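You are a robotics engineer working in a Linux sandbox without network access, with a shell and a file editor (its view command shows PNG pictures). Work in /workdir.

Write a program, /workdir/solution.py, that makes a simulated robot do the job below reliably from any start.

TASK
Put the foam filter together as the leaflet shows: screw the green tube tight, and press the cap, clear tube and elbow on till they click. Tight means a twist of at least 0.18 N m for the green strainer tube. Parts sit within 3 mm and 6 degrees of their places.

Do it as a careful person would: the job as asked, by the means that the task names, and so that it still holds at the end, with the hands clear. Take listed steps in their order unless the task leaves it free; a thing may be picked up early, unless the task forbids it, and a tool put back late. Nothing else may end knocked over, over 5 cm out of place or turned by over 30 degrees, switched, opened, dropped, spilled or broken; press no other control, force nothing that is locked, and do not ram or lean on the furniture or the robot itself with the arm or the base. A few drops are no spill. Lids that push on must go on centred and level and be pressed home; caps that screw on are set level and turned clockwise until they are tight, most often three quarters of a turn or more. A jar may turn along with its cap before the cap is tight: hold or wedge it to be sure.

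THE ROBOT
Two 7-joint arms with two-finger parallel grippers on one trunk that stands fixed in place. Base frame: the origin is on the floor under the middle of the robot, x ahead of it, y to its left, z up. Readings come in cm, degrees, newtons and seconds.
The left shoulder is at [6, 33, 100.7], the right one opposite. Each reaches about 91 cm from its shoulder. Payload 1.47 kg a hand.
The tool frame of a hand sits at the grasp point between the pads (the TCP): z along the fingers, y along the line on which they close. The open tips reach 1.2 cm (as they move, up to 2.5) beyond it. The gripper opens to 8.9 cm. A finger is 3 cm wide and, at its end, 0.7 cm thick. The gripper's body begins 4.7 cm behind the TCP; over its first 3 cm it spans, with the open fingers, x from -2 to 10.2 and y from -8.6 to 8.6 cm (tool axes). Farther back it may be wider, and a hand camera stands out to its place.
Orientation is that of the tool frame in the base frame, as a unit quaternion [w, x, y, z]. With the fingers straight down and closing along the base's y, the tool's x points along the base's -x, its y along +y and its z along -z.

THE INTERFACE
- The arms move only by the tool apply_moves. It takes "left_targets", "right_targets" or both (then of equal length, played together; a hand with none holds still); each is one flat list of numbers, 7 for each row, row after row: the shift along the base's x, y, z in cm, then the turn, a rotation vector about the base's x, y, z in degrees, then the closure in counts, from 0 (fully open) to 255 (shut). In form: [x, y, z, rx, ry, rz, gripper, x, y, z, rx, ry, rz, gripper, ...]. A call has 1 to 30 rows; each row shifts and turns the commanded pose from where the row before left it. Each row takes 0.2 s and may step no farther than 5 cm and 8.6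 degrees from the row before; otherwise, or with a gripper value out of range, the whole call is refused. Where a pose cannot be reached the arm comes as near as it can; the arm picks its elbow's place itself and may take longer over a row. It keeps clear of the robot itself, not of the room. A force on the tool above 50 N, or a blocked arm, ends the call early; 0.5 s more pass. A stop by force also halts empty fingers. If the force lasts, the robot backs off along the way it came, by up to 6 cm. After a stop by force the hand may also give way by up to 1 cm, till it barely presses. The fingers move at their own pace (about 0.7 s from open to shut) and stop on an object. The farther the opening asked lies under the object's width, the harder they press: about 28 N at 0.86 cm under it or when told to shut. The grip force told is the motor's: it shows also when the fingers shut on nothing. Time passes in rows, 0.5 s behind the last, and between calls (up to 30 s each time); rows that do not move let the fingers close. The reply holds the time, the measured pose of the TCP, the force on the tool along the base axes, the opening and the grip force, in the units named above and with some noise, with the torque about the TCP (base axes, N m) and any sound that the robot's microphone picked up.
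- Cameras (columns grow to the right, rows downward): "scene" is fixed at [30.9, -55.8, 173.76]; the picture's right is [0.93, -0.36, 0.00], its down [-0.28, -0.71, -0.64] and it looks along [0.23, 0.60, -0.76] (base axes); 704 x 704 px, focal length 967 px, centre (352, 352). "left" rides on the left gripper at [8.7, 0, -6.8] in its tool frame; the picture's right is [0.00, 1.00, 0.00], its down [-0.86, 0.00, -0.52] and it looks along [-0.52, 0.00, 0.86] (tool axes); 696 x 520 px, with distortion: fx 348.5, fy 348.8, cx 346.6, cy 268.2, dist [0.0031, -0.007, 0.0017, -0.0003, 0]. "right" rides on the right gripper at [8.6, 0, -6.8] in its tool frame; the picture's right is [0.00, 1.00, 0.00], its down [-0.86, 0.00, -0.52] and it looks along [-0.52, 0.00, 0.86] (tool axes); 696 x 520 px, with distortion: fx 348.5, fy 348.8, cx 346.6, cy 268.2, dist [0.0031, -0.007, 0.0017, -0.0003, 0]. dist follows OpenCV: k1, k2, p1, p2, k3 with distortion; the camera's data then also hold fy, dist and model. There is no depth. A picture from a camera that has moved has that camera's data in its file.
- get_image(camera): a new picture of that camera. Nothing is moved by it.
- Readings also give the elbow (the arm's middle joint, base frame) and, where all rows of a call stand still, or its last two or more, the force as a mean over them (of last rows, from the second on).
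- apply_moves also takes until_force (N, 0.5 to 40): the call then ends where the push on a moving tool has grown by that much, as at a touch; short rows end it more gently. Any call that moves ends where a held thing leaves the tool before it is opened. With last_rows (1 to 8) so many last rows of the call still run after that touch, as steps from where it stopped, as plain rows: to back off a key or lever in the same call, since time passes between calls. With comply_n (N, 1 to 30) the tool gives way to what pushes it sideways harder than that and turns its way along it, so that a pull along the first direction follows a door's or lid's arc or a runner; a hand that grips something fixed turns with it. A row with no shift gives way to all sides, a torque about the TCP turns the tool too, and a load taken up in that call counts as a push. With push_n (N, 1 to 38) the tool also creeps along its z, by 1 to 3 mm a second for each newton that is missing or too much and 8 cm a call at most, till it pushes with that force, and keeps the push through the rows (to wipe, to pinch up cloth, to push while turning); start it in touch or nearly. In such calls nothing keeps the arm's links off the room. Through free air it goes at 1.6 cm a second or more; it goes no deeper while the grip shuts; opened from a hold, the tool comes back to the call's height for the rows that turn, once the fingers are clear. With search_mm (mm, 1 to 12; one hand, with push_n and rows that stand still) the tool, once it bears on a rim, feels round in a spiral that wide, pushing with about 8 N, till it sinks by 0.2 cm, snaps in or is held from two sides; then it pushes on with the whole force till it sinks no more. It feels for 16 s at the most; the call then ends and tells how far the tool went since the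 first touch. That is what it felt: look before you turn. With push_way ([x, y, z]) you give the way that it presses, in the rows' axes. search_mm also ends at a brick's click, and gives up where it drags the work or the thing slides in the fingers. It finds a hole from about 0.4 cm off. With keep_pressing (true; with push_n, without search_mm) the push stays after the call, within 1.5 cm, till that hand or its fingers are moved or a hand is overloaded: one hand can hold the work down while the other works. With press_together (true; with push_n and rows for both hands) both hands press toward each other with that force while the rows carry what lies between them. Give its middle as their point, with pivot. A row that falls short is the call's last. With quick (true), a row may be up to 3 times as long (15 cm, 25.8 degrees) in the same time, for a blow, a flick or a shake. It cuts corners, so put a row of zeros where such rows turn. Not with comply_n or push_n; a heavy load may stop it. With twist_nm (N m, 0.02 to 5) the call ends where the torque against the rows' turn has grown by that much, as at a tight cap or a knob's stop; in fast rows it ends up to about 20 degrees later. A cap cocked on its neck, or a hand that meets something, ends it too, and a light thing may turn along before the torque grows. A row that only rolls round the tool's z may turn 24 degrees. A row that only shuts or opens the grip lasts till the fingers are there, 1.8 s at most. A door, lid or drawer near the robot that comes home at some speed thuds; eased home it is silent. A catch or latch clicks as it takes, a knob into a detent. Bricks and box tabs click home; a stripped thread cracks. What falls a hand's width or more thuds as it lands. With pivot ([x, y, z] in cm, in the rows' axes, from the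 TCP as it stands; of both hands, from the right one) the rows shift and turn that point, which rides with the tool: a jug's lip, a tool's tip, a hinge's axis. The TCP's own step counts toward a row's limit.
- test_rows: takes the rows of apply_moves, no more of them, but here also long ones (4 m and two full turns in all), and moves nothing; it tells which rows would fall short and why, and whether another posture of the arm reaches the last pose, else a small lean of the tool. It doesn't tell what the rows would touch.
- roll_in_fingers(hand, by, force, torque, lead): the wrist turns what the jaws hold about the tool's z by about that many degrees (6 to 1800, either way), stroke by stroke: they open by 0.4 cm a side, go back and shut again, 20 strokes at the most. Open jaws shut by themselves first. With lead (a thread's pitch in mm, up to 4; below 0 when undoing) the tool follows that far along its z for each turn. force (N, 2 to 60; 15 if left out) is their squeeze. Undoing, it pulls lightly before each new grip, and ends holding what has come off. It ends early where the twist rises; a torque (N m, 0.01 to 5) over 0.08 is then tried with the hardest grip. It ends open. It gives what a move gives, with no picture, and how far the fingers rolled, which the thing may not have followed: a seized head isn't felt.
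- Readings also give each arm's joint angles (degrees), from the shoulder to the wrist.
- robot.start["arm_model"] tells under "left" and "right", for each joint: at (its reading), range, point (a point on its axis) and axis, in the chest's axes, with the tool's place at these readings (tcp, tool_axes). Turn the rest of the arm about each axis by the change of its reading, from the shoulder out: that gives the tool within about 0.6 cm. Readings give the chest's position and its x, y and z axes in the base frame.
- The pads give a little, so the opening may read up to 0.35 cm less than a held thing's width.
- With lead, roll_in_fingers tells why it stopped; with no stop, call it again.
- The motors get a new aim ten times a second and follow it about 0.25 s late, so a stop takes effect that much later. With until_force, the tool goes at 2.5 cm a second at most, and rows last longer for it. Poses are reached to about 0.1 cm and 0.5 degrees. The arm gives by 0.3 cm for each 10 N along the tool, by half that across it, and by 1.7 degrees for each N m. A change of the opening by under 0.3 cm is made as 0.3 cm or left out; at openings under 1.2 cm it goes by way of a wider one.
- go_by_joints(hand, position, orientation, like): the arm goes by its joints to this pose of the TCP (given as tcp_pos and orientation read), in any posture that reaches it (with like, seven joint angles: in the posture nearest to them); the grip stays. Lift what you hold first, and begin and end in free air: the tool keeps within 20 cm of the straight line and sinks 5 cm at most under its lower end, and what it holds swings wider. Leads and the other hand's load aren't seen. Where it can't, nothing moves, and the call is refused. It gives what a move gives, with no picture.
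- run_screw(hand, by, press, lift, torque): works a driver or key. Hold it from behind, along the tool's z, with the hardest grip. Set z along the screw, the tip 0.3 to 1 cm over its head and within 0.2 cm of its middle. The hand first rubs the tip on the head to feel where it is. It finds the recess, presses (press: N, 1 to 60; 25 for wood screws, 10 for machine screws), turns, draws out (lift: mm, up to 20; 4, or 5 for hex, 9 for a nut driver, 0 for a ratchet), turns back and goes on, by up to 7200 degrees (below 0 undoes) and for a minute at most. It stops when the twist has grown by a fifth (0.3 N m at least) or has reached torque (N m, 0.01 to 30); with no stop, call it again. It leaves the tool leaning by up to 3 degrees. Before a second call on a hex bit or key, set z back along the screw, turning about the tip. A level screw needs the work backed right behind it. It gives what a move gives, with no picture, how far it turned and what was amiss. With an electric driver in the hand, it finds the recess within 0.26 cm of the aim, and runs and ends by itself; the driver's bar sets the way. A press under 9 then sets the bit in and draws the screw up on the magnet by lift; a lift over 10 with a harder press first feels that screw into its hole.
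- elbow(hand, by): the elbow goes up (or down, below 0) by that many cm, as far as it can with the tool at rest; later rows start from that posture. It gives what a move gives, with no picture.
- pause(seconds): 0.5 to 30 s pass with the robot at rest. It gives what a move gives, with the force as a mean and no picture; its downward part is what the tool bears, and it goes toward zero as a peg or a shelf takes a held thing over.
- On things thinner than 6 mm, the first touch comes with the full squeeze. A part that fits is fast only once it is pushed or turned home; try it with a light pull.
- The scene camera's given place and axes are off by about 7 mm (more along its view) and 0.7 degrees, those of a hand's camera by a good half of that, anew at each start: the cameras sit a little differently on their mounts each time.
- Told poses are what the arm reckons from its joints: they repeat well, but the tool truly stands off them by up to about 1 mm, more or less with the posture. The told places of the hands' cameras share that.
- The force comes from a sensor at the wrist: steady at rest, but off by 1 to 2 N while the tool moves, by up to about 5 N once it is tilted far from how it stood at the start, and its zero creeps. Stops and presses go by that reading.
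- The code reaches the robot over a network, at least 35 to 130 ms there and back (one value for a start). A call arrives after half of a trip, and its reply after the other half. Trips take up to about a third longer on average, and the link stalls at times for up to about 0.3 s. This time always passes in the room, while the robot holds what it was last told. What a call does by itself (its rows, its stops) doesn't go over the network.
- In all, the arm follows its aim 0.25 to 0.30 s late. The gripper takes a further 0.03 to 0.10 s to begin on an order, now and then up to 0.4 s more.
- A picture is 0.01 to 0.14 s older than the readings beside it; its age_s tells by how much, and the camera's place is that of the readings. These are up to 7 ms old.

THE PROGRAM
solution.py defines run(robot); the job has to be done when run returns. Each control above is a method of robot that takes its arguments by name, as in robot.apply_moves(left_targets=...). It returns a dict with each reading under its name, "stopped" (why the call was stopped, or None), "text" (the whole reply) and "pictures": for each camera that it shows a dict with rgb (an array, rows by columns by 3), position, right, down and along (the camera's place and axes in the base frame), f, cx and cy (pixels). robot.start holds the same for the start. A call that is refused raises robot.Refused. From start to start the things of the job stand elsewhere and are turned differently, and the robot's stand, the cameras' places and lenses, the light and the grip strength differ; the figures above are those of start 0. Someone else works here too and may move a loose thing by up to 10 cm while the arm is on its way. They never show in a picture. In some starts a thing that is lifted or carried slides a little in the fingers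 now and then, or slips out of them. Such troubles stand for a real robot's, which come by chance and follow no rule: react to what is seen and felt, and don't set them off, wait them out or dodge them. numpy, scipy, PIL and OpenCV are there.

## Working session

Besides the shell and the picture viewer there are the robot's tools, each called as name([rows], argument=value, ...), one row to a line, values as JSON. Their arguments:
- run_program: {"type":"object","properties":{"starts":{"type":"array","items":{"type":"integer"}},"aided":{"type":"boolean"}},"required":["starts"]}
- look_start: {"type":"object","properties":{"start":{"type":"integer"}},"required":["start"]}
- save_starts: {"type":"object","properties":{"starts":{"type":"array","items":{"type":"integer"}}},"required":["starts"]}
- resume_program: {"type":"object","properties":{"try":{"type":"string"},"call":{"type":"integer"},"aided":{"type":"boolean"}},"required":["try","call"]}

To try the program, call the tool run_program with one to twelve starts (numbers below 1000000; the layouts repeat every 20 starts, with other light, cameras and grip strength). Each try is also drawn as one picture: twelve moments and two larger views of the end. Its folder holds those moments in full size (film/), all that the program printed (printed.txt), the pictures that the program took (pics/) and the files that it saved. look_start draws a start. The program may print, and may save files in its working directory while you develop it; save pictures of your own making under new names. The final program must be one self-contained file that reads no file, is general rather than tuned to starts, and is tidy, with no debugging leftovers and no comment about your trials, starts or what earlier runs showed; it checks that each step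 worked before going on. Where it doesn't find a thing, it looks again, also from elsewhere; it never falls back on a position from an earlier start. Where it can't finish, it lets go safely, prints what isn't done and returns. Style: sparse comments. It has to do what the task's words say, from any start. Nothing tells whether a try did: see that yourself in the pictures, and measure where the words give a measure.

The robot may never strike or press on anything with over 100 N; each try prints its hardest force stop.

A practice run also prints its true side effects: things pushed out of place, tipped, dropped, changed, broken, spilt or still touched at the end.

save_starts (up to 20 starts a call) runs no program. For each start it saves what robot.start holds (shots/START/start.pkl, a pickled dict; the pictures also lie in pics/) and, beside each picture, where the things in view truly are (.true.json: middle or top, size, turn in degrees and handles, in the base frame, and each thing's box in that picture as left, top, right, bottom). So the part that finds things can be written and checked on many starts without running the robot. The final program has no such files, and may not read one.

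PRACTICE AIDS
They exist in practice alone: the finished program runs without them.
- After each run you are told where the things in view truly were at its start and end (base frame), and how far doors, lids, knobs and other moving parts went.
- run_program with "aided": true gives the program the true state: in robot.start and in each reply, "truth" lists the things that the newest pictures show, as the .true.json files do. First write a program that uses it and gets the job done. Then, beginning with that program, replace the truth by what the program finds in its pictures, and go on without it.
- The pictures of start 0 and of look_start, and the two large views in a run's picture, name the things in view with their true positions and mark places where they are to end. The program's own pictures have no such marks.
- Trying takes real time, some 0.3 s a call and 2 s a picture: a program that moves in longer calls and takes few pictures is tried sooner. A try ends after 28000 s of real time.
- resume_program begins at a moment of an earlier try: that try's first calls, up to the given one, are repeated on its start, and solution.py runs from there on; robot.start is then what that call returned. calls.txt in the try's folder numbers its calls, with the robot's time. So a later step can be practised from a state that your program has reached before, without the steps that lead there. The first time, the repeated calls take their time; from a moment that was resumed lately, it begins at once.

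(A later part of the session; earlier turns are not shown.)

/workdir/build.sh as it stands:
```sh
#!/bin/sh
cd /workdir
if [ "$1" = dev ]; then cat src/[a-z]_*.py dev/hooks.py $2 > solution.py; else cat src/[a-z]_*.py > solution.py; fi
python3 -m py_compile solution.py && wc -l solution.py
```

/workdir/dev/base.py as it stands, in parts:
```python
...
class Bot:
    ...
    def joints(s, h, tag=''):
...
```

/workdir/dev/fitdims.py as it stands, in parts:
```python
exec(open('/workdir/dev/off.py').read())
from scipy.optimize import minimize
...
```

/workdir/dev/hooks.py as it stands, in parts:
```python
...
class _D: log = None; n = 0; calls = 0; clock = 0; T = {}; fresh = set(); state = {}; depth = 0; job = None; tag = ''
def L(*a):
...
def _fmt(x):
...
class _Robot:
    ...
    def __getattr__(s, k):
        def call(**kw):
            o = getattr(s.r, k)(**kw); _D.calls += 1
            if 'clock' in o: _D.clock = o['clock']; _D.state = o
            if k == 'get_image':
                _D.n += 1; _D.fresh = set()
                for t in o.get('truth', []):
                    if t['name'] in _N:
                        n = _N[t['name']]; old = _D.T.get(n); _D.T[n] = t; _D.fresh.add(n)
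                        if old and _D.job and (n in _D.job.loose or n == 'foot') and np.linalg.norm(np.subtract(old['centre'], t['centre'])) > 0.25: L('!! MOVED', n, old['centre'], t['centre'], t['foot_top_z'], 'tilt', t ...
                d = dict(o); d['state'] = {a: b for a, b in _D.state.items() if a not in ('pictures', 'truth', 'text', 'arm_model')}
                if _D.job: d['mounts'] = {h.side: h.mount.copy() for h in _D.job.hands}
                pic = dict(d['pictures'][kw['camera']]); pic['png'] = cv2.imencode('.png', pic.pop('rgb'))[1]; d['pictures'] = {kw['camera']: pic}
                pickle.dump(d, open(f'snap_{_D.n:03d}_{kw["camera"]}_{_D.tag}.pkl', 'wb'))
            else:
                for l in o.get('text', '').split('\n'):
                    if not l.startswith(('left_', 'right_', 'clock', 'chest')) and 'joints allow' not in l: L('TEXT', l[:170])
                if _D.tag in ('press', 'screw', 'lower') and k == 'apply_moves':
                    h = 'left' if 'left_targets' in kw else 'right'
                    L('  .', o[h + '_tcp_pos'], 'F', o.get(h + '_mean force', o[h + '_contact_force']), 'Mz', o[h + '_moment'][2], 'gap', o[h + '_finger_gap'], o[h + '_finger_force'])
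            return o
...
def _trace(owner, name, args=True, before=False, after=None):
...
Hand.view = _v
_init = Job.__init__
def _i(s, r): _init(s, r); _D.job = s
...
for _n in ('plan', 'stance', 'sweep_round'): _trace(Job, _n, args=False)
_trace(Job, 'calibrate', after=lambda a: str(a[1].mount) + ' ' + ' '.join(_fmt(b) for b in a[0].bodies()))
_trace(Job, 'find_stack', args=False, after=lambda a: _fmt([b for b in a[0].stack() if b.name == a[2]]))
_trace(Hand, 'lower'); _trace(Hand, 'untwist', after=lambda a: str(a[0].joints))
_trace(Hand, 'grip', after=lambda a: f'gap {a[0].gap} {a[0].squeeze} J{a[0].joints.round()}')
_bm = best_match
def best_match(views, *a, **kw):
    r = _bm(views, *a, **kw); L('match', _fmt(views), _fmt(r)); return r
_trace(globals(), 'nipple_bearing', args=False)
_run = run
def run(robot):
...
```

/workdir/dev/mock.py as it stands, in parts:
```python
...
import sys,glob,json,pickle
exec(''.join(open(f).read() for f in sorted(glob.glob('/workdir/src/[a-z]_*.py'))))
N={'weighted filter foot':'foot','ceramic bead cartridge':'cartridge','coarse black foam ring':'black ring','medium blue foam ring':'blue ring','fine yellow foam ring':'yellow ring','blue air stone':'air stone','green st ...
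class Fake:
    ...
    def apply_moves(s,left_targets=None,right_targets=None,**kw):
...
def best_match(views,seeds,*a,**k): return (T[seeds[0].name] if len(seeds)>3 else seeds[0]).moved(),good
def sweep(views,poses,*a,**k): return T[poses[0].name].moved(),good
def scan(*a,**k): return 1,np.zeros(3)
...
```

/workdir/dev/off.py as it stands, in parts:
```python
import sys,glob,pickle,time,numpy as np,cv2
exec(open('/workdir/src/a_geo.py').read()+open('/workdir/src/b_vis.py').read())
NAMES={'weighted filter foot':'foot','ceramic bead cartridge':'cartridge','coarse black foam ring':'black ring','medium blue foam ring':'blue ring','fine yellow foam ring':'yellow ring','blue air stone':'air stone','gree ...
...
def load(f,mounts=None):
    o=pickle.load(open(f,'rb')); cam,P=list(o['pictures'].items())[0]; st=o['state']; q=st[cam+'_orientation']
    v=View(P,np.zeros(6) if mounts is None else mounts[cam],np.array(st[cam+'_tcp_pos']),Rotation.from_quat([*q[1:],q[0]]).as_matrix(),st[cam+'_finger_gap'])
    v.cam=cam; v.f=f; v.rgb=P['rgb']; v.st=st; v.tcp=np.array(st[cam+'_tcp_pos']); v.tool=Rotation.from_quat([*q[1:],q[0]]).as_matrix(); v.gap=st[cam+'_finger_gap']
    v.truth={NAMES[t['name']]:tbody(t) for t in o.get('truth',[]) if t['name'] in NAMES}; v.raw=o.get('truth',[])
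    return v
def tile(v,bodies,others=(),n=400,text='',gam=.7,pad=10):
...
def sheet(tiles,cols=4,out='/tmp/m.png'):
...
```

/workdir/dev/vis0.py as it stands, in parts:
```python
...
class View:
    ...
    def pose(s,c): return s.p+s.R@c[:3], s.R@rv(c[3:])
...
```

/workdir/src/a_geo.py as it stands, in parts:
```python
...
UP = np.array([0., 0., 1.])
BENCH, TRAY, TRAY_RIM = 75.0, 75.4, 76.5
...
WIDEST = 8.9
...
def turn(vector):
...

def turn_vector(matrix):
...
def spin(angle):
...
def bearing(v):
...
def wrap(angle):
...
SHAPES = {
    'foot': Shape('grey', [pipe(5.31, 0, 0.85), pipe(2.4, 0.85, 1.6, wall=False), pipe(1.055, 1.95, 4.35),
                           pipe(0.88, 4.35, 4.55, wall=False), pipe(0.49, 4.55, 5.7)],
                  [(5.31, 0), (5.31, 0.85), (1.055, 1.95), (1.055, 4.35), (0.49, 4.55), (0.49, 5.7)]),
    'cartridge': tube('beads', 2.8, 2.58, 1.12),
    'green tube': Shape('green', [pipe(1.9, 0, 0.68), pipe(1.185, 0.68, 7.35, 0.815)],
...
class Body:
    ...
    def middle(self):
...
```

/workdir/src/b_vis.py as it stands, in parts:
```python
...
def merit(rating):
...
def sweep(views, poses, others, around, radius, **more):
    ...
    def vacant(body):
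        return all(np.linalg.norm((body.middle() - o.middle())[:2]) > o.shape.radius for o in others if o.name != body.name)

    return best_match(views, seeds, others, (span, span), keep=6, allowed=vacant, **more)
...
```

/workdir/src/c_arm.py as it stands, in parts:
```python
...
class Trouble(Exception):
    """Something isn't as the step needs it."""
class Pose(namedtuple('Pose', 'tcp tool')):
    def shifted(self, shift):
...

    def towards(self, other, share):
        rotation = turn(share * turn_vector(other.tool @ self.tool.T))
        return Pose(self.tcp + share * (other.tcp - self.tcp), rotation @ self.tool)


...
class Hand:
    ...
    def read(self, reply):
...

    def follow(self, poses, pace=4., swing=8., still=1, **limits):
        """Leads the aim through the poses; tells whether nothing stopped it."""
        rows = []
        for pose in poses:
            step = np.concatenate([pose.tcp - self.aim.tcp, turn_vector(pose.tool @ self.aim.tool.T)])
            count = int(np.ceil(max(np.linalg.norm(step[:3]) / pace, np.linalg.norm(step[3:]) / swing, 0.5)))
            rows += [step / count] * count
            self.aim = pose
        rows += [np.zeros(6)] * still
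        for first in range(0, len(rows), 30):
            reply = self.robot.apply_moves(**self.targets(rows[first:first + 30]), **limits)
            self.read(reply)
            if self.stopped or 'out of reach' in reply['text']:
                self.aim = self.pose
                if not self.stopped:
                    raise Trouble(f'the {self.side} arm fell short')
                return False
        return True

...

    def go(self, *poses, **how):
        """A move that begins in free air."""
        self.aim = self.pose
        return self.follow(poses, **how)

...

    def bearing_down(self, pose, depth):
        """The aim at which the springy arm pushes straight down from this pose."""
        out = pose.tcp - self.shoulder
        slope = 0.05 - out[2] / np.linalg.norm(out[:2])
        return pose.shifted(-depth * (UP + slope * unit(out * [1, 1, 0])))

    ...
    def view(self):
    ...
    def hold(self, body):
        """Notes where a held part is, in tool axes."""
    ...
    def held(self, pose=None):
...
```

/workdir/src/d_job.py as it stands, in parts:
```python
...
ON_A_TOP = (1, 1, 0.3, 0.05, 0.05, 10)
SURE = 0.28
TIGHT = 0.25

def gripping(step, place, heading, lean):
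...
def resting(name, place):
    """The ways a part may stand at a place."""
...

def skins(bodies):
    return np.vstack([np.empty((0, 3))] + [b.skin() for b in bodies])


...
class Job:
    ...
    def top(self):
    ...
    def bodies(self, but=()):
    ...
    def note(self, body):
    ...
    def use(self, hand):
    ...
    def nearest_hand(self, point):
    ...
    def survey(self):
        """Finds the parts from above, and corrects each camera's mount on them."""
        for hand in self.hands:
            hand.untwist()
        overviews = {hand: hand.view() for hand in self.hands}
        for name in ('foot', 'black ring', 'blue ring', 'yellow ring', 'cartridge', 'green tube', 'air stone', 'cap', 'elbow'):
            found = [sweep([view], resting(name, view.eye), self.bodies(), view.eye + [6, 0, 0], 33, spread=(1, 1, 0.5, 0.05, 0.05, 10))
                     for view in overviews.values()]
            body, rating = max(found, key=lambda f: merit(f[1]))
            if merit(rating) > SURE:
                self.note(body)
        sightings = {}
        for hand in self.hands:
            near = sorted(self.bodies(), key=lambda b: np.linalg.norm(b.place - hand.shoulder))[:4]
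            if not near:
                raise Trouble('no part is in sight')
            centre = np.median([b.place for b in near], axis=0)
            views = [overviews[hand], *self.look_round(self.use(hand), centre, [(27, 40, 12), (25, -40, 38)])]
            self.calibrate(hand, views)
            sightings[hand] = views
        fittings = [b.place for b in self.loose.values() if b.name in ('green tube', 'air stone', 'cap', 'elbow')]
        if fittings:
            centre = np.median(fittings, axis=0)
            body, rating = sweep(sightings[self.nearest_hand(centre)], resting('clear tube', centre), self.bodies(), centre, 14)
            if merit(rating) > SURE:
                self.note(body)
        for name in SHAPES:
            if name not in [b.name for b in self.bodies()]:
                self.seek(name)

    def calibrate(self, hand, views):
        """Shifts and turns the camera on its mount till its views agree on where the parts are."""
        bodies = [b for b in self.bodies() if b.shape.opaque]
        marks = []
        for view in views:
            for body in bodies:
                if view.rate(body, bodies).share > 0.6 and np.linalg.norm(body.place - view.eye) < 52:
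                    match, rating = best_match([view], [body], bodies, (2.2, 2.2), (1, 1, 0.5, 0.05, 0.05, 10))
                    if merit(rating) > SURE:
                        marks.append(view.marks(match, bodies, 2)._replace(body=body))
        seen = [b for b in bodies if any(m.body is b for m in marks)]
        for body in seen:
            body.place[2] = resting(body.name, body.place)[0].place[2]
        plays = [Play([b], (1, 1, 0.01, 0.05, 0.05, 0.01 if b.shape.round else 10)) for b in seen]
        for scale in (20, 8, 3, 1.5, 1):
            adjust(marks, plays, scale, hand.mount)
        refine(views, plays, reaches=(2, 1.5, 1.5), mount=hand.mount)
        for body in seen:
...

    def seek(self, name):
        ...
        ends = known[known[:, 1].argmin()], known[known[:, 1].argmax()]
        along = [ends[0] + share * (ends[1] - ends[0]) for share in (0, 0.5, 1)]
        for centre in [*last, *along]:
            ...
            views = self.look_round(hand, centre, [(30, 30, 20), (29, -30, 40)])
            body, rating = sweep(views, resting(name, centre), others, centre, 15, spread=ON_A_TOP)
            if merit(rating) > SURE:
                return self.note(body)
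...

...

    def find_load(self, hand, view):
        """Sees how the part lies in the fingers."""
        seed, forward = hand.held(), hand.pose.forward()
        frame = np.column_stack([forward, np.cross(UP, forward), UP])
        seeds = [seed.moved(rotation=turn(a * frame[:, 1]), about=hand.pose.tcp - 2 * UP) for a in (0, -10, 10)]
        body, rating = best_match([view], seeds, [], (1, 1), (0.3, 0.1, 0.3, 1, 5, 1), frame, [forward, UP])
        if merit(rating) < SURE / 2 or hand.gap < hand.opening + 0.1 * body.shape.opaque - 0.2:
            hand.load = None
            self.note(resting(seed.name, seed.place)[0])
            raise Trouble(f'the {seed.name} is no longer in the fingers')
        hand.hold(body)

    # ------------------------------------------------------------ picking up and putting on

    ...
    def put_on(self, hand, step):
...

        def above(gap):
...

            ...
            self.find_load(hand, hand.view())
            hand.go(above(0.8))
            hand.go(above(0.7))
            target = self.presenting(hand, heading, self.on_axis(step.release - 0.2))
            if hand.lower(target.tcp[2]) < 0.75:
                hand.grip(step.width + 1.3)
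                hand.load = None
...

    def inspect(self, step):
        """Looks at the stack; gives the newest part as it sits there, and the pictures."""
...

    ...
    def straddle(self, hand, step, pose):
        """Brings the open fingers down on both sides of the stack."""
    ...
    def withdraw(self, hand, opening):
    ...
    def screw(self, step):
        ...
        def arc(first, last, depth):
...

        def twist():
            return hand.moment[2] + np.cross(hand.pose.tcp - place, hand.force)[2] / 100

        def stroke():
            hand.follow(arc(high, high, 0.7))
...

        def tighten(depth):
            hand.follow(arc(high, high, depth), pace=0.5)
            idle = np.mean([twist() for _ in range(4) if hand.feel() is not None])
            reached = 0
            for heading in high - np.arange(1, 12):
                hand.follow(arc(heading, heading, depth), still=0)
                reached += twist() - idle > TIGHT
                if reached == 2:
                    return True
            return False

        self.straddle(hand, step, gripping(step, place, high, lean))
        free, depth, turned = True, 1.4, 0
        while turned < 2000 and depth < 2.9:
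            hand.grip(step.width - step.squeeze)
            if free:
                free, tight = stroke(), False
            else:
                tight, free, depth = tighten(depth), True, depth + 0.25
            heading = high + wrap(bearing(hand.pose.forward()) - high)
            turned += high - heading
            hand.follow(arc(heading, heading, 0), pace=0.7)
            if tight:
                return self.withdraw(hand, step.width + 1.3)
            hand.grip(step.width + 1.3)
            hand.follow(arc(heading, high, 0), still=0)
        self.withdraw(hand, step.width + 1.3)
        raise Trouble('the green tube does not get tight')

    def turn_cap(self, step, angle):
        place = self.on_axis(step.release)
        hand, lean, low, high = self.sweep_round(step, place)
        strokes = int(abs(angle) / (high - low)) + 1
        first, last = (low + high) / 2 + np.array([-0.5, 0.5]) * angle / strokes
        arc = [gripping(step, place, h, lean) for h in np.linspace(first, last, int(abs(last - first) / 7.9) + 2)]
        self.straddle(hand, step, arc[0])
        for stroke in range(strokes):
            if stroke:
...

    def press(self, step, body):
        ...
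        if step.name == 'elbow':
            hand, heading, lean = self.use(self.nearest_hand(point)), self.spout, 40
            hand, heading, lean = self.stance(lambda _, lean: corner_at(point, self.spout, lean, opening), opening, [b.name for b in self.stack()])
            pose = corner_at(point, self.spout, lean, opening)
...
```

```bash
cd /workdir && f=runs/011_start0/log.txt; awk '$1>=62 && $1<=84' $f | grep -v "match\|find_" | cut -c1-130; echo; awk '$1>=381 && $1<=392' $f | grep -v "match\|find_"| cut -c1-130; echo; grep -A60 "c71   screw" $f | sed -n '4,14p' | cut -c1-130; awk '$1>=255 && $1<=289' $f | cut -c1-130; echo 13; grep -v '  \. ' runs/011_start13/log.txt | grep -A50 "fit (elbow" | cut -c1-150 | head -32
```

```text
   67 c31     TEXT stopped in row 10 (left hand): the force on the tool changed by as much as was asked; the commanded pose now li
   67 c31       . [70.1, 18.64, 82.31] F [-0.8, -0.2, -1.7] Mz 0.04 gap 5.55 16.3
   68 c32     TEXT stopped in row 3 (left hand): the force on the tool changed by as much as was asked; the commanded pose now lie
   68 c32       . [70.12, 18.63, 82.31] F [-0.9, -0.5, -2.0] Mz 0.07 gap 5.55 16.3
   68 c32    lower (79.94) -> 2.37  
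   78 c40     TEXT stopped in row 10 (left hand): the force on the tool changed by as much as was asked; the commanded pose now li
   78 c40       . [70.14, 18.62, 82.3] F [-1.3, -0.4, -2.1] Mz 0.06 gap 5.52 16.4
   81 c41       . [70.21, 18.6, 80.11] F [-0.8, -0.3, 1.1] Mz 0.07 gap 5.52 16.2
   81 c41    lower (79.87) -> 0.24  
   82 c42    grip (6.80) -> None gap 6.76 0.1 J[ 14.  37.  -4. 116. -14. -13.  14.] 
   84 c43   inspect (cartridge)
   84 c43    stance  -> (left -12.67 40)  

  384 c229     TEXT stopped in row 5 (left hand): the held thing left the tool; the commanded pose is now the measured one
  384 c229       . [70.29, 18.84, 89.45] F [-1.0, 1.2, 0.6] Mz 0.05 gap 5.24 2.9
  386 c230     TEXT stopped in row 4 (left hand): the force on the tool changed by as much as was asked; the commanded pose now li
  386 c230       . [70.29, 18.83, 88.85] F [-0.5, 0.0, -1.4] Mz 0.04 gap 5.55 10.0
  387 c231     TEXT stopped in row 3 (left hand): the force on the tool changed by as much as was asked; the commanded pose now li
  387 c231       . [70.27, 18.84, 88.71] F [-0.8, -0.3, -1.0] Mz 0.05 gap 5.61 11.2
  388 c232     TEXT stopped in row 3 (left hand): the force on the tool changed by as much as was asked; the commanded pose now li
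  388 c232       . [70.26, 18.84, 88.7] F [-0.1, -0.4, -2.0] Mz 0.07 gap 5.61 11.3
  388 c232    lower (87.55) -> 1.15  

  122 c73       . [70.08, 18.24, 85.77] F [-1.7, 0.5, -0.5] Mz -0.14 gap 3.69 0.2
  122 c73    lower (85.87) -> -0.10  
  123 c74      . [70.18, 18.22, 85.85] F [-1.9, 0.5, -0.8] Mz -0.15 gap 3.69 0.0
  125 c75       . [70.17, 18.23, 85.86] F [-1.93, 0.52, -0.63] Mz -0.14 gap 2.39 24.0
  125 c75    grip (1.37) -> None gap 2.39 24.0 J[ 59.  43. -47. 103. -13.  26.  74.] 
  126 c76      . [70.15, 18.24, 85.85] F [-2.1, 0.5, 8.4] Mz -0.15 gap 2.39 24.4
  129 c77      . [70.18, 18.89, 85.89] F [0.9, -0.3, 7.7] Mz -0.06 gap 2.36 24.4
  131 c78      . [70.27, 18.92, 85.88] F [-1.0, -0.6, -0.6] Mz -0.09 gap 2.36 24.4
  132 c79       . [70.29, 18.95, 85.87] F [0.82, -0.73, -1.06] Mz -0.05 gap 3.69 0.1
  132 c79    grip (3.67) -> None gap 3.69 0.1 J[-50.  63.  68. 101. -38.  31. -41.] 
  136 c80      . [70.11, 18.31, 85.91] F [-1.8, 0.6, -0.8] Mz -0.13 gap 3.69 0.1
  257 c137      . [70.13, 18.95, 85.83] F [0.2, -0.8, 7.4] Mz 0.17 gap 2.39 24.9
  258 c138      . [70.14, 18.94, 85.83] F [1.0, -0.8, -1.1] Mz -0.09 gap 2.39 25.6
  260 c139       . [70.15, 18.94, 85.84] F [0.89, -0.62, -1.03] Mz -0.05 gap 3.69 0.1
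  260 c139    grip (3.67) -> None gap 3.69 0.1 J[-52.  69.  73. 101. -49.  34. -35.] 
  263 c140      . [70.09, 18.34, 85.89] F [-1.8, 0.6, -0.6] Mz -0.15 gap 3.69 0.1
  265 c141       . [70.06, 18.25, 85.83] F [-2.09, 0.65, -0.52] Mz -0.12 gap 2.36 25.7
  265 c141    grip (1.37) -> None gap 2.36 25.7 J[ 10.  33.  13.  98. -65.  45. 104.] 
  266 c142      . [70.05, 18.25, 85.83] F [-2.0, 1.0, 8.0] Mz -0.1 gap 2.36 25.3
  267 c143    TEXT stopped in row 2 (left hand): the torque grew by the amount asked; the commanded pose is now the measured one
  267 c143      . [69.95, 18.05, 85.78] F [-2.5, -1.1, -0.5] Mz -0.13 gap 2.36 26.0
  269 c144      . [70.18, 18.51, 85.83] F [-1.9, 0.4, -2.8] Mz -0.14 gap 2.36 25.5
  271 c145       . [70.24, 18.44, 85.96] F [-1.92, 0.47, -1.08] Mz -0.13 gap 3.69 0.0
  271 c145    grip (3.67) -> None gap 3.69 0.0 J[ 10.  33.  12.  99. -65.  43. 103.] 
  272 c146      . [70.26, 18.45, 85.99] F [-1.9, 0.7, -0.7] Mz -0.16 gap 3.69 0.0
  274 c147       . [70.24, 18.43, 85.86] F [-1.75, 0.61, -0.5] Mz -0.17 gap 2.36 24.9
  274 c147    grip (1.37) -> None gap 2.36 24.9 J[ 10.  33.  12.  98. -64.  44. 103.] 
  275 c148      . [70.21, 18.43, 85.85] F [-0.4, 0.4, 14.3] Mz -0.11 gap 2.36 25.3
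  276 c149      . [70.21, 18.43, 85.85] F [-0.53, 0.47, 14.36] Mz -0.18 gap 2.36 24.8
  278 c150      . [70.21, 18.43, 85.85] F [-0.57, 0.51, 14.36] Mz -0.25 gap 2.36 25.3
  279 c151      . [70.21, 18.43, 85.85] F [-0.69, 0.54, 14.33] Mz -0.03 gap 2.36 25.3
  280 c152      . [70.2, 18.43, 85.84] F [-0.78, 0.55, 14.26] Mz -0.06 gap 2.36 25.4
  281 c153      . [70.21, 18.43, 85.84] F [-1.2, 0.3, 14.1] Mz 0.07 gap 2.36 24.7
  282 c154      . [70.2, 18.39, 85.82] F [-0.8, -0.3, 14.0] Mz 0.18 gap 2.36 24.8
  283 c155      . [70.2, 18.4, 85.82] F [-0.3, -0.1, 13.7] Mz 0.21 gap 2.36 25.4
  285 c156      . [70.21, 18.53, 85.88] F [-2.1, 0.3, -0.7] Mz -0.15 gap 2.36 24.8
  287 c157       . [70.23, 18.46, 85.89] F [-2.03, 0.45, -1.06] Mz -0.13 gap 3.69 0.1
  287 c157    grip (3.67) -> None gap 3.69 0.1 J[ 10.  33.  12. 100. -65.  42. 102.] 
  289 c158      . [70.2, 18.48, 91.56] F [-1.9, 0.5, -0.5] Mz -0.14 gap 3.69 0.0
  289 c158   inspect (green tube)
  289 c158    stance  -> (left -12.64 40)  
13
  583 c397  fit (elbow)
  583 c397   pick (elbow)
  583 c397    plan  -> (right 2.57 30 24.00)  
  589 c401    match (v85 v86) (<elbow [ 50.64 -31.41  75.47] t0.0 h3 ERR [0.14 0.02 0.07] T0 H3.0> R[1.   0.75 0.99])
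  594 c403    lower (78.68) -> -0.03  
  596 c405    grip (1.47) -> None gap 2.37 23.5 J[ 14.  12. -16. 156. -16. -19.  14.] 
  598 c407    match (v87) (<elbow [ 50.33 -31.43  78.76] t8.1 h3 ERR [-0.07 -0.01  0.06] T0 H2.0> R[0.72 0.58 0.99])
  598 c407   pick  -> right  
  598 c407   put_on (right elbow)
  602 c409    match (v88) (<elbow [58.95 -4.04 96.01] t0.4 h24 ERR [0.09 0.04 0.01] T8 H24.0> R[0.8  0.5  0.99])
  602 c409    find_stack  -> True (<clear tube [64.97 -1.44 87.5 ] t0.0 ERR [0.17 0.06 0.  ] T0>) 
  604 c411    match (v89) (<elbow [65.06 -1.39 95.31] t0.3 h24 ERR [0.1  0.1  0.01] T8 H24.0> R[0.83 0.55 0.99])
  608 c414     TEXT stopped in row 6 (right hand): the force on the tool changed by as much as was asked; the commanded pose now lies on the row's lin
  609 c415     TEXT stopped in row 3 (right hand): the force on the tool changed by as much as was asked; the commanded pose now lies on the row's lin
  609 c415    lower (95.69) -> 1.18  
  612 c418    match (v90) (<elbow [59.03 -4.04 96.33] t0.2 h24 ERR [0.07 0.05 0.03] T7 H24.0> R[0.76 0.57 0.99])
  612 c418    find_stack  -> True (<clear tube [64.97 -1.43 87.5 ] t0.0 ERR [0.17 0.07 0.  ] T0>) 
  613 c420    match (v91) (<elbow [64.98 -1.43 95.34] t0.5 h23 ERR [0.13 0.15 0.04] T7 H23.0> R[0.78 0.56 0.99])
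  617 c423     TEXT stopped in row 5 (right hand): the force on the tool changed by as much as was asked; the commanded pose now lies on the row's lin
  618 c424     TEXT stopped in row 3 (right hand): the force on the tool changed by as much as was asked; the commanded pose now lies on the row's lin
  618 c424    lower (95.64) -> 1.14  
  621 c427    match (v92) (<elbow [59.11 -4.03 96.4 ] t0.7 h23 ERR [0.16 0.15 0.1 ] T3 H23.0> R[0.76 0.61 0.99])
  621 c427    find_stack  -> True (<clear tube [64.98 -1.42 87.5 ] t0.0 ERR [0.18 0.08 0.  ] T0>) 
  623 c429    match (v93) (<elbow [65.06 -1.43 95.32] t0.7 h24 ERR [0.2  0.15 0.02] T3 H24.0> R[0.72 0.66 0.99])
  627 c432     TEXT stopped in row 6 (right hand): the force on the tool changed by as much as was asked; the commanded pose now lies on the row's lin
  628 c433     TEXT stopped in row 3 (right hand): the force on the tool changed by as much as was asked; the commanded pose now lies on the row's lin
  628 c433    lower (95.53) -> 1.21  
  631 c436    match (v94) (<elbow [59.07 -4.1  96.28] t0.3 h23 ERR [0.21 0.07 0.08] T2 H23.0> R[0.78 0.65 0.99])
  631 c436    find_stack  -> True (<clear tube [64.98 -1.41 87.5 ] t0.0 ERR [0.18 0.09 0.  ] T0>) 
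  632 c438    match (v95) (<elbow [64.98 -1.37 95.34] t0.5 h24 ERR [0.22 0.11 0.04] T2 H24.0> R[0.77 0.61 0.99])
  636 c441     TEXT stopped in row 5 (right hand): the force on the tool changed by as much as was asked; the commanded pose now lies on the row's lin
  638 c442     TEXT stopped in row 3 (right hand): the force on the tool changed by as much as was asked; the commanded pose now lies on the row's lin
```

```bash
cd /workdir && python3 - <<'E'
s=open('dev/off.py').read()
s=s.replace("cam,P=list(o['pictures'].items())[0]; st=o['state']","cam,P=list(o['pictures'].items())[0]; st=o['state']\n    if 'png' in P: P['rgb']=cv2.imdecode(P['png'],1)\n    if mounts is None: mounts=o.get('mounts')\n    pass")
s=s.replace("    pass; q=","    q=")
s=s.replace("exec(open('/workdir/src/a_geo.py').read()+open('/workdir/src/b_vis.py').read())","exec(''.join(open(f).read() for f in sorted(glob.glob('/workdir/src/[a-z]_*.py'))))")
s+='''
def snap(run,n,mounts=None): return load(glob.glob(f'/workdir/runs/{run}/snap_{n:03d}*')[0],mounts)
'''
open('dev/off.py','w').write(s)
E
cat > /tmp/t6.py <<'E'
exec(open('/workdir/dev/off.py').read())
tiles=[]
for n,k in ((9,'cartridge'),(11,'cartridge'),(35,'blue ring'),(36,'blue ring'),(50,'air stone'),(51,'air stone'),(57,'cap'),(58,'cap')):
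    v=snap('011_start0',n); b=v.truth[k]; tiles.append(tile(v,[b],n=380,text=str(n),pad=25))
sheet(tiles,4)
E
python3 /tmp/t6.py
```

```text
(no output)
```

View /tmp/m.png

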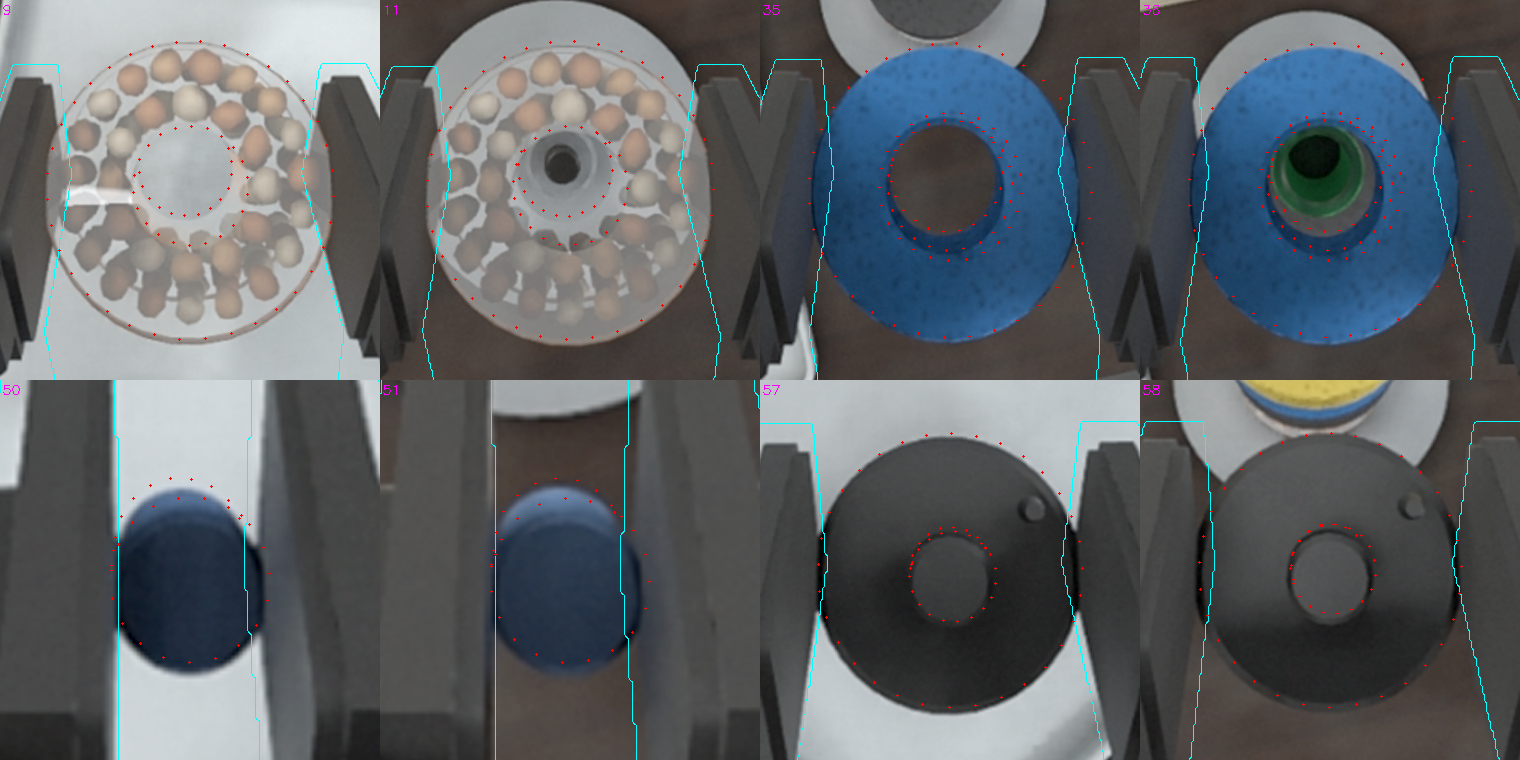

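```bash
cd /workdir && python3 - <<'E'
def sub(s,a,b,new):
    i=s.index(a); j=s.index(b,i); return s[:i]+new+s[j:]
s=open('src/c_arm.py').read()
s=sub(s,"    def follow(self","    def go(self",'''    def follow(self, stages, pace=4., swing=8., still=1, **limits):
        """Leads the aim through poses and finger openings; tells whether nothing stopped it."""
        rows = []
        for stage in stages:
            if isinstance(stage, Pose):
                step = self.aim.step_to(stage)
                count = int(np.ceil(max(np.linalg.norm(step[:3]) / pace, np.linalg.norm(step[3:]) / swing, 0.5)))
                rows += [self.row(step / count)] * count
                self.aim = stage
            else:
                rows.append(self.row())
                self.opening = stage
                rows += [self.row()] * 2
        rows += [self.row()] * still
        for first in range(0, len(rows), 30):
            reply = self.robot.apply_moves(**{f'{self.side}_targets': sum(rows[first:first + 30], [])}, **limits)
            self.read(reply)
            if self.stopped or 'out of reach' in reply['text']:
                self.aim = self.pose
                if not self.stopped:
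                    raise Trouble(f'the {self.side} arm fell short')
                return False
        return True

    def row(self, step=np.zeros(6)):
        return [*step.tolist(), float(np.clip(255 * (1 - self.opening / WIDEST), 0, 255))]

''')
s=sub(s,"    def go(self","    def bearing_down",'''    def go(self, *stages, **how):
        """A move that begins in free air."""
        self.aim = self.pose
        return self.follow(stages, **how)

    def grip(self, opening):
        self.follow([opening])

    def feel(self):
        self.follow([], still=3)
        return self.force

    def lower(self, height, pace=0.3):
        """Goes straight down to a height of the TCP, past light touches; tells how much is missing."""
        for _ in range(8):
            before = self.pose.tcp[2]
            if self.follow([self.aim.shifted((height - self.aim.tcp[2]) * UP)], pace, until_force=4):
                break
            if self.pose.tcp[2] > before - 0.08:
                break
        return self.pose.tcp[2] - height

    def work_down(self, height, slack):
        """Lowers the load to within slack of a height, wiggling it under a light push where it catches."""
        for radius in (0.06, 0.14, 0.22):
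            if self.lower(height) < slack:
                return True
            pushed = self.bearing_down(self.pose, 0.6)
            self.follow([pushed, *[pushed.shifted(radius * spin(a)[0]) for a in range(0, 360, 45)], pushed])
            self.follow([self.pose], still=0)
        return self.lower(height) < slack

''')
s=s.replace('''    def towards(self, other, share):
        rotation = turn(share * turn_vector(other.tool @ self.tool.T))
        return Pose(self.tcp + share * (other.tcp - self.tcp), rotation @ self.tool)
''','''    def step_to(self, other):
        return np.concatenate([other.tcp - self.tcp, turn_vector(other.tool @ self.tool.T)])

    def towards(self, other, share):
        step = share * self.step_to(other)
        return Pose(self.tcp + step[:3], turn(step[3:]) @ self.tool)
''')
open('src/c_arm.py','w').write(s)

s=open('src/d_job.py').read()
s=sub(s,"        for name in ('foot', 'black ring'","        sightings = {}",'''        found = [sweep([view], resting(name, view.eye), [], view.eye + [6, 0, 0], 33, spread=UNCALIBRATED)
                 for name, shape in SHAPES.items() if shape.opaque for view in overviews.values()]
        for body, rating in sorted(found, key=lambda f: -merit(f[1])):
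            if merit(rating) > CERTAIN and all(b.name != body.name and apart(body, b) for b in self.bodies()):
                self.note(body)
''')
s=s.replace("(2.2, 2.2), (1, 1, 0.5, 0.05, 0.05, 10))","(2.2, 2.2), UNCALIBRATED)")
s=s.replace("SURE = 0.28\n","UNCALIBRATED = (1, 1, 0.5, 0.05, 0.05, 10)\nSURE, CERTAIN = 0.3, 0.44\n")
s=s.replace("for share in (0, 0.5, 1)]","for share in (0.1, 0.37, 0.63, 0.9)]")
s=s.replace('''centre, 15, spread=ON_A_TOP)
            if merit(rating) > SURE:''','''centre, 16, spread=ON_A_TOP)
            if merit(rating) > (CERTAIN if body and body.shape.opaque else SURE):''')
s=sub(s,"    def find_load","    # ------------------------------------------------------------ picking",'''    def find_load(self, hand, view):
        """Sees how the part lies in the fingers."""
        seed, forward = hand.held(), hand.pose.forward()
        frame = np.column_stack([forward, np.cross(UP, forward), UP])
        body, rating = best_match([view], [seed], [], (0.6, 0.1), (0.3, 0.1, 0.01, 0.01, 0.01, 0.01), frame, frame.T[:2])
        if merit(rating) < SURE / 2:
            hand.load = None
            self.note(resting(seed.name, seed.place)[0])
            raise Trouble(f'the {seed.name} is no longer in the fingers')
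        hand.hold(body)

''')
s=sub(s,"            hand.go(above(0.8))","                hand.grip(step.width + 1.3)",'''            hand.go(above(0.8))
            hand.go(above(0.7))
            if self.thread_on(hand, step, hand.pose.tcp[2] - hand.held().place[2]):
''')
s=s.replace('''    def inspect(self, step):''','''    def thread_on(self, hand, step, over):
        """Lowers the load to its place; over is the TCP's height above its underside."""
        if 'ring' in step.name:
            if not hand.work_down(self.top() - 1.1 + over, 0.5):
                return False
            # The tube pushes the ring round again; a tight grip would now clamp it.
            hand.grip(step.width)
            hand.lower(BENCH + step.release - 0.2 + over, pace=0.5)
            return True
        return hand.work_down(BENCH + step.release - 0.2 + over, 0.6)

    def inspect(self, step):''')
s=sub(s,"        def stroke():","    def turn_cap",'''        def tighten(depth):
            """The second highest twist in a few small turns under a firm push."""
            hand.follow([shut, *arc(high, high, depth)], pace=0.5)
            idle = np.mean([twist() for _ in range(4)])
            twists = [0, 0]
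            for heading in high - np.arange(1, 9):
                hand.follow(arc(heading, heading, depth), still=0)
                twists = sorted([*twists, twist(again=False) - idle])
                if twists[-2] > TIGHT:
                    break
            return twists[-2]

        def let_go():
            heading = high + wrap(bearing(hand.pose.forward()) - high)
            hand.follow([*arc(heading, heading, 0), wide, *arc(heading, high, 0)], still=0)
            return high - heading

        shut, wide = step.width - step.squeeze, step.width + 1.3
        self.straddle(hand, step, gripping(step, place, high, lean))
        depth, turned, reached = 1.4, 0, 0
        while reached < TIGHT and turned < 1800 and depth < 2.9:
            if reached < TIGHT / 2:
                hand.follow([shut, *arc(high, high, 0.7)], still=0)
                ran_free = hand.follow(arc(high, low, 0.7), still=0, twist_nm=0.13)
                turned += let_go()
                if ran_free:
                    continue
            else:
                depth += 0.4
            reached = tighten(depth)
            turned += let_go()
        self.withdraw(hand, wide)
        if reached < TIGHT:
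            raise Trouble('the green tube does not get tight')

''')
s=s.replace('''        def twist():
            return hand.moment[2]''','''        def twist(again=True):
            if again:
                hand.follow([])
            return hand.moment[2]''')
s=sub(s,"        for stroke in range(strokes):","        self.withdraw(hand, step.width + 1.3)\n\n    def press",'''        hand.follow([step.width - step.squeeze, *arc])
        for _ in range(strokes - 1):
            hand.follow([step.width + 1.3, *arc[::-1], step.width - step.squeeze, *arc])
''')
s=s.replace("            hand, heading, lean = self.use(self.nearest_hand(point)), self.spout, 40\n","")
s=s.replace('''def skins(bodies):''','''def skins(bodies):''')
open('src/d_job.py','w').write(s)

s=open('src/b_vis.py').read()
s=s.replace('''        return all(np.linalg.norm((body.middle() - o.middle())[:2]) > o.shape.radius for o in others if o.name != body.name)
''','''        return all(apart(body, other) for other in others if other.name != body.name)
''')
s=s.replace('''def sweep(views''','''def apart(a, b):
    return np.linalg.norm((a.middle() - b.middle())[:2]) > max(a.shape.radius, b.shape.radius)


def sweep(views''')
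open('src/b_vis.py','w').write(s)

s=open('dev/hooks.py').read()
s=s.replace("_trace(Hand, 'lower');","_trace(Hand, 'lower'); _trace(Hand, 'work_down');")
s=s.replace("_trace(Job, 'calibrate', after=lambda a: str(a[1].mount) + ' ' + ' '.join(_fmt(b) for b in a[0].bodies()))","_trace(Job, 'calibrate', after=lambda a: str(a[1].mount))")
s=s.replace("r = _bm(views, *a, **kw); L('match', _fmt(views), _fmt(r)); return r","""r = _bm(views, *a, **kw)
    if _D.tag != 'survey' or len(views) > 1 or kw.get('keep'): L('match', _fmt(views), _fmt(r))
    return r""")
s=s.replace("                d = dict(o); d['state']","""                for h in _D.job.hands:
                    if h.load and h.load.name in _D.fresh:
                        t = _D.T[h.load.name]; rel = h.pose.tool.T @ (np.array(t['centre']) - h.pose.tcp)
                        old = getattr(_D, 'rel', None)
                        if old and old[0] == h.load.name and (np.linalg.norm(rel - old[1]) > 0.22 or abs(t['tilt'] - old[2]) > 2): L('!! SLID', h.load.name, 'tool', rel - old[1], 'world', h.pose.tool @ (rel - old[1]), 'tilt', old[2], t['tilt'], 'gap', h.gap, h.squeeze)
                        _D.rel = (h.load.name, rel, t['tilt'])
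                d = dict(o); d['state']""")
s=s.replace("_init = Job.__init__","""_lift = Job.lift
def _l(s, h, b):
    t = _D.T.get(b.name)
    if t: _D.rel = (b.name, h.pose.tool.T @ (np.array(t['centre']) - h.pose.tcp), t['tilt'])
    return _lift(s, h, b)
Job.lift = _l
_init = Job.__init__""")
s=s.replace("_trace(Hand, 'grip', after=lambda a: f'gap {a[0].gap} {a[0].squeeze} J{a[0].joints.round()}')","_trace(Hand, 'grip', after=lambda a: f'gap {a[0].gap} {a[0].squeeze} J{a[0].joints.round()}')")
open('dev/hooks.py','w').write(s)
E
python3 dev/mock.py 9 && ./build.sh dev && grep -h "clear tube" runs/011_start{0,13}/log.txt | grep match | cut -c1-150; grep -A24 "press (cap" runs/011_start0/log.txt | cut -c1-120
```

```text
The filter is put together.
9 | cartr l-10/40/-38 | green r4/40/25 Sr40:-24..75 | black l-25/40/-38 | blue  l-15/30/-38 | yello l-19/40/-38 | air s r-21/40/25 | cap r5/20/25 r40 r-3/20/25 Sr40:-24..75 r40 r40 P r40 | clear r-8/40/25 r40 r40 P r40 | elbow r-3/20/25 r40 r40 P r40 time 486.70000000000005 pics 79
1277 solution.py
   40 c13   match (v2 v5 v6) (<clear tube [ 72.5  -17.91  75.4 ] t0.0 ERR [-0.1  -0.01 -0.  ] T0> R[1.   0.48 0.99])
  517 c329    match (v66 v67) (<clear tube [ 72.56 -17.86  75.43] t0.0 ERR [-0.04  0.04  0.03] T0> R[1.   0.5  0.99])
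  527 c335    match (v68) (<clear tube [ 72.5  -17.88  78.69] t0.3 ERR [0.   0.02 0.09] T0> R[0.72 0.53 0.99])
  532 c337    match (v69) (<clear tube [64.18 20.15 91.22] t0.3 ERR [-0.02  0.05  0.02] T0> R[0.73 0.8  0.99])
  534 c339    match (v70) (<clear tube [70.54 18.93 89.26] t0.4 ERR [ 0.04 -0.07 -1.04] T0> R[0.78 0.6  0.97])
  545 c348    match (v71 v72) (<clear tube [70.5  18.87 87.65] t0.1 ERR [0.   0.07 0.05] T0> R[1.   0.83 0.99])
  569 c367    match (v73 v74) (<clear tube [70.49 18.92 87.51] t0.2 ERR [-0.01  0.12  0.01] T0> R[1.   0.86 0.99])
   41 c13   match (v2 v5 v6) (<clear tube [ 62.14 -30.93  75.4 ] t0.0 ERR [ 0.24 -0.03 -0.  ] T0> R[1.   0.38 0.99])
  514 c339    match (v72 v73) (<clear tube [ 62.11 -30.93  75.39] t0.0 ERR [ 0.21 -0.03 -0.01] T0> R[1.   0.44 0.99])
  523 c345    match (v74) (<clear tube [ 62.   -30.88  78.  ] t0.5 ERR [ 0.1   0.02 -0.6 ] T0> R[0.67 0.61 0.99])
  526 c347    match (v75) (<clear tube [59.3  -4.52 91.06] t0.8 ERR [ 0.1  -0.02 -0.74] T0> R[0.69 0.49 0.99])
  528 c349    match (v76) (<clear tube [65.05 -1.29 91.03] t0.3 ERR [0.15 0.11 0.13] T0> R[0.66 0.86 0.99])
  536 c356    match (v77) (<clear tube [59.27 -4.42 91.2 ] t0.4 ERR [0.17 0.18 0.1 ] T0> R[0.66 0.77 0.99])
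  538 c358    match (v78) (<clear tube [64.98 -1.44 90.15] t0.4 ERR [0.18 0.06 0.15] T0> R[0.66 0.87 0.99])
  545 c365    match (v79) (<clear tube [59.26 -4.48 91.17] t0.4 ERR [0.16 0.12 0.07] T0> R[0.65 0.76 0.99])
  547 c367    match (v80) (<clear tube [65.   -1.48 90.22] t0.4 ERR [0.2  0.12 0.12] T0> R[0.66 0.87 0.99])
  558 c377    match (v81 v82) (<clear tube [64.98 -1.43 87.64] t0.2 ERR [0.18 0.07 0.04] T0> R[1.   0.89 0.99])
  583 c397    match (v83 v84) (<clear tube [64.98 -1.43 87.53] t0.3 ERR [0.18 0.07 0.03] T0> R[1.   0.87 0.99])
  489 c307   press (cap <cap [70.49 18.85 86.36] t0.3 ERR [-0.01  0.05  0.16] T0 H39.0>)
  489 c307    stance  -> (left -12.36 40)  
  491 c308      . [70.03, 19.0, 93.26] F [-1.1, -0.5, -1.3] Mz 0.06 gap 8.87 0.1
  493 c309       . [70.05, 19.03, 93.26] F [-0.97, -0.2, -1.34] Mz 0.01 gap 1.83 0.0
  493 c309    grip (1.90) -> None gap 1.83 0.0 J[ 31.  20. -17. 116.  29.   5. -23.] 
  494 c310      . [70.03, 18.9, 91.99] F [-1.1, -0.2, -1.4] Mz 0.05 gap 1.83 0.0
  496 c311       . [70.06, 18.91, 90.68] F [-0.9, -0.3, -1.2] Mz 0.05 gap 1.89 0.1
  496 c311    lower (90.73) -> -0.05  
  497 c312      . [70.07, 18.9, 90.7] F [-0.93, -0.25, -1.25] Mz 0.05 gap 1.83 0.1
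  498 c313      . [70.07, 18.93, 90.56] F [-0.84, 0.02, 0.4] Mz 0.06 gap 1.83 0.0
  500 c314      . [70.08, 18.94, 90.55] F [-2.32, 0.32, 4.65] Mz 0.04 gap 1.83 0.1
  501 c315      . [70.08, 18.96, 90.53] F [-2.84, 0.18, 8.93] Mz 0.04 gap 1.83 0.0
  503 c316      . [70.04, 18.96, 90.52] F [-1.01, -0.07, 13.39] Mz 0.05 gap 1.83 0.2
  504 c317    TEXT heard: snap
  504 c317      . [69.98, 18.99, 90.42] F [-2.04, 0.34, 17.91] Mz 0.04 gap 1.83 0.0
  506 c318      . [69.96, 19.0, 90.44] F [-2.1, 0.0, 3.9] Mz 0.03 gap 1.83 0.0
  507 c319      . [69.95, 18.95, 90.72] F [-0.9, -0.3, -1.5] Mz 0.04 gap 1.83 0.1
  508 c320       . [69.97, 18.96, 90.75] F [-0.9, -0.21, -1.48] Mz 0.04 gap 1.83 0.1
  508 c320    grip (1.90) -> None gap 1.83 0.1 J[ 24.  23.  -7. 117.  34.  -2. -28.] 
  510 c321      . [69.93, 18.98, 93.07] F [-0.9, -0.3, -1.4] Mz 0.05 gap 1.83 0.0
  510 c321   press  -> True  
  510 c321   inspect (cap)
  510 c321    stance  -> (left -12.36 40)  
  512 c325    find_stack  -> True (<green tube [70.51 18.95 79.6 ] t0.0 ERR [0.01 0.15 0.  ] T0>) 
  512 c325    match (v64 v65) (<cap [70.52 18.94 86.12] t0.3 ERR [0.02 0.14 0.02] T0 H34.0> R[1.   0.73 0.98])
```

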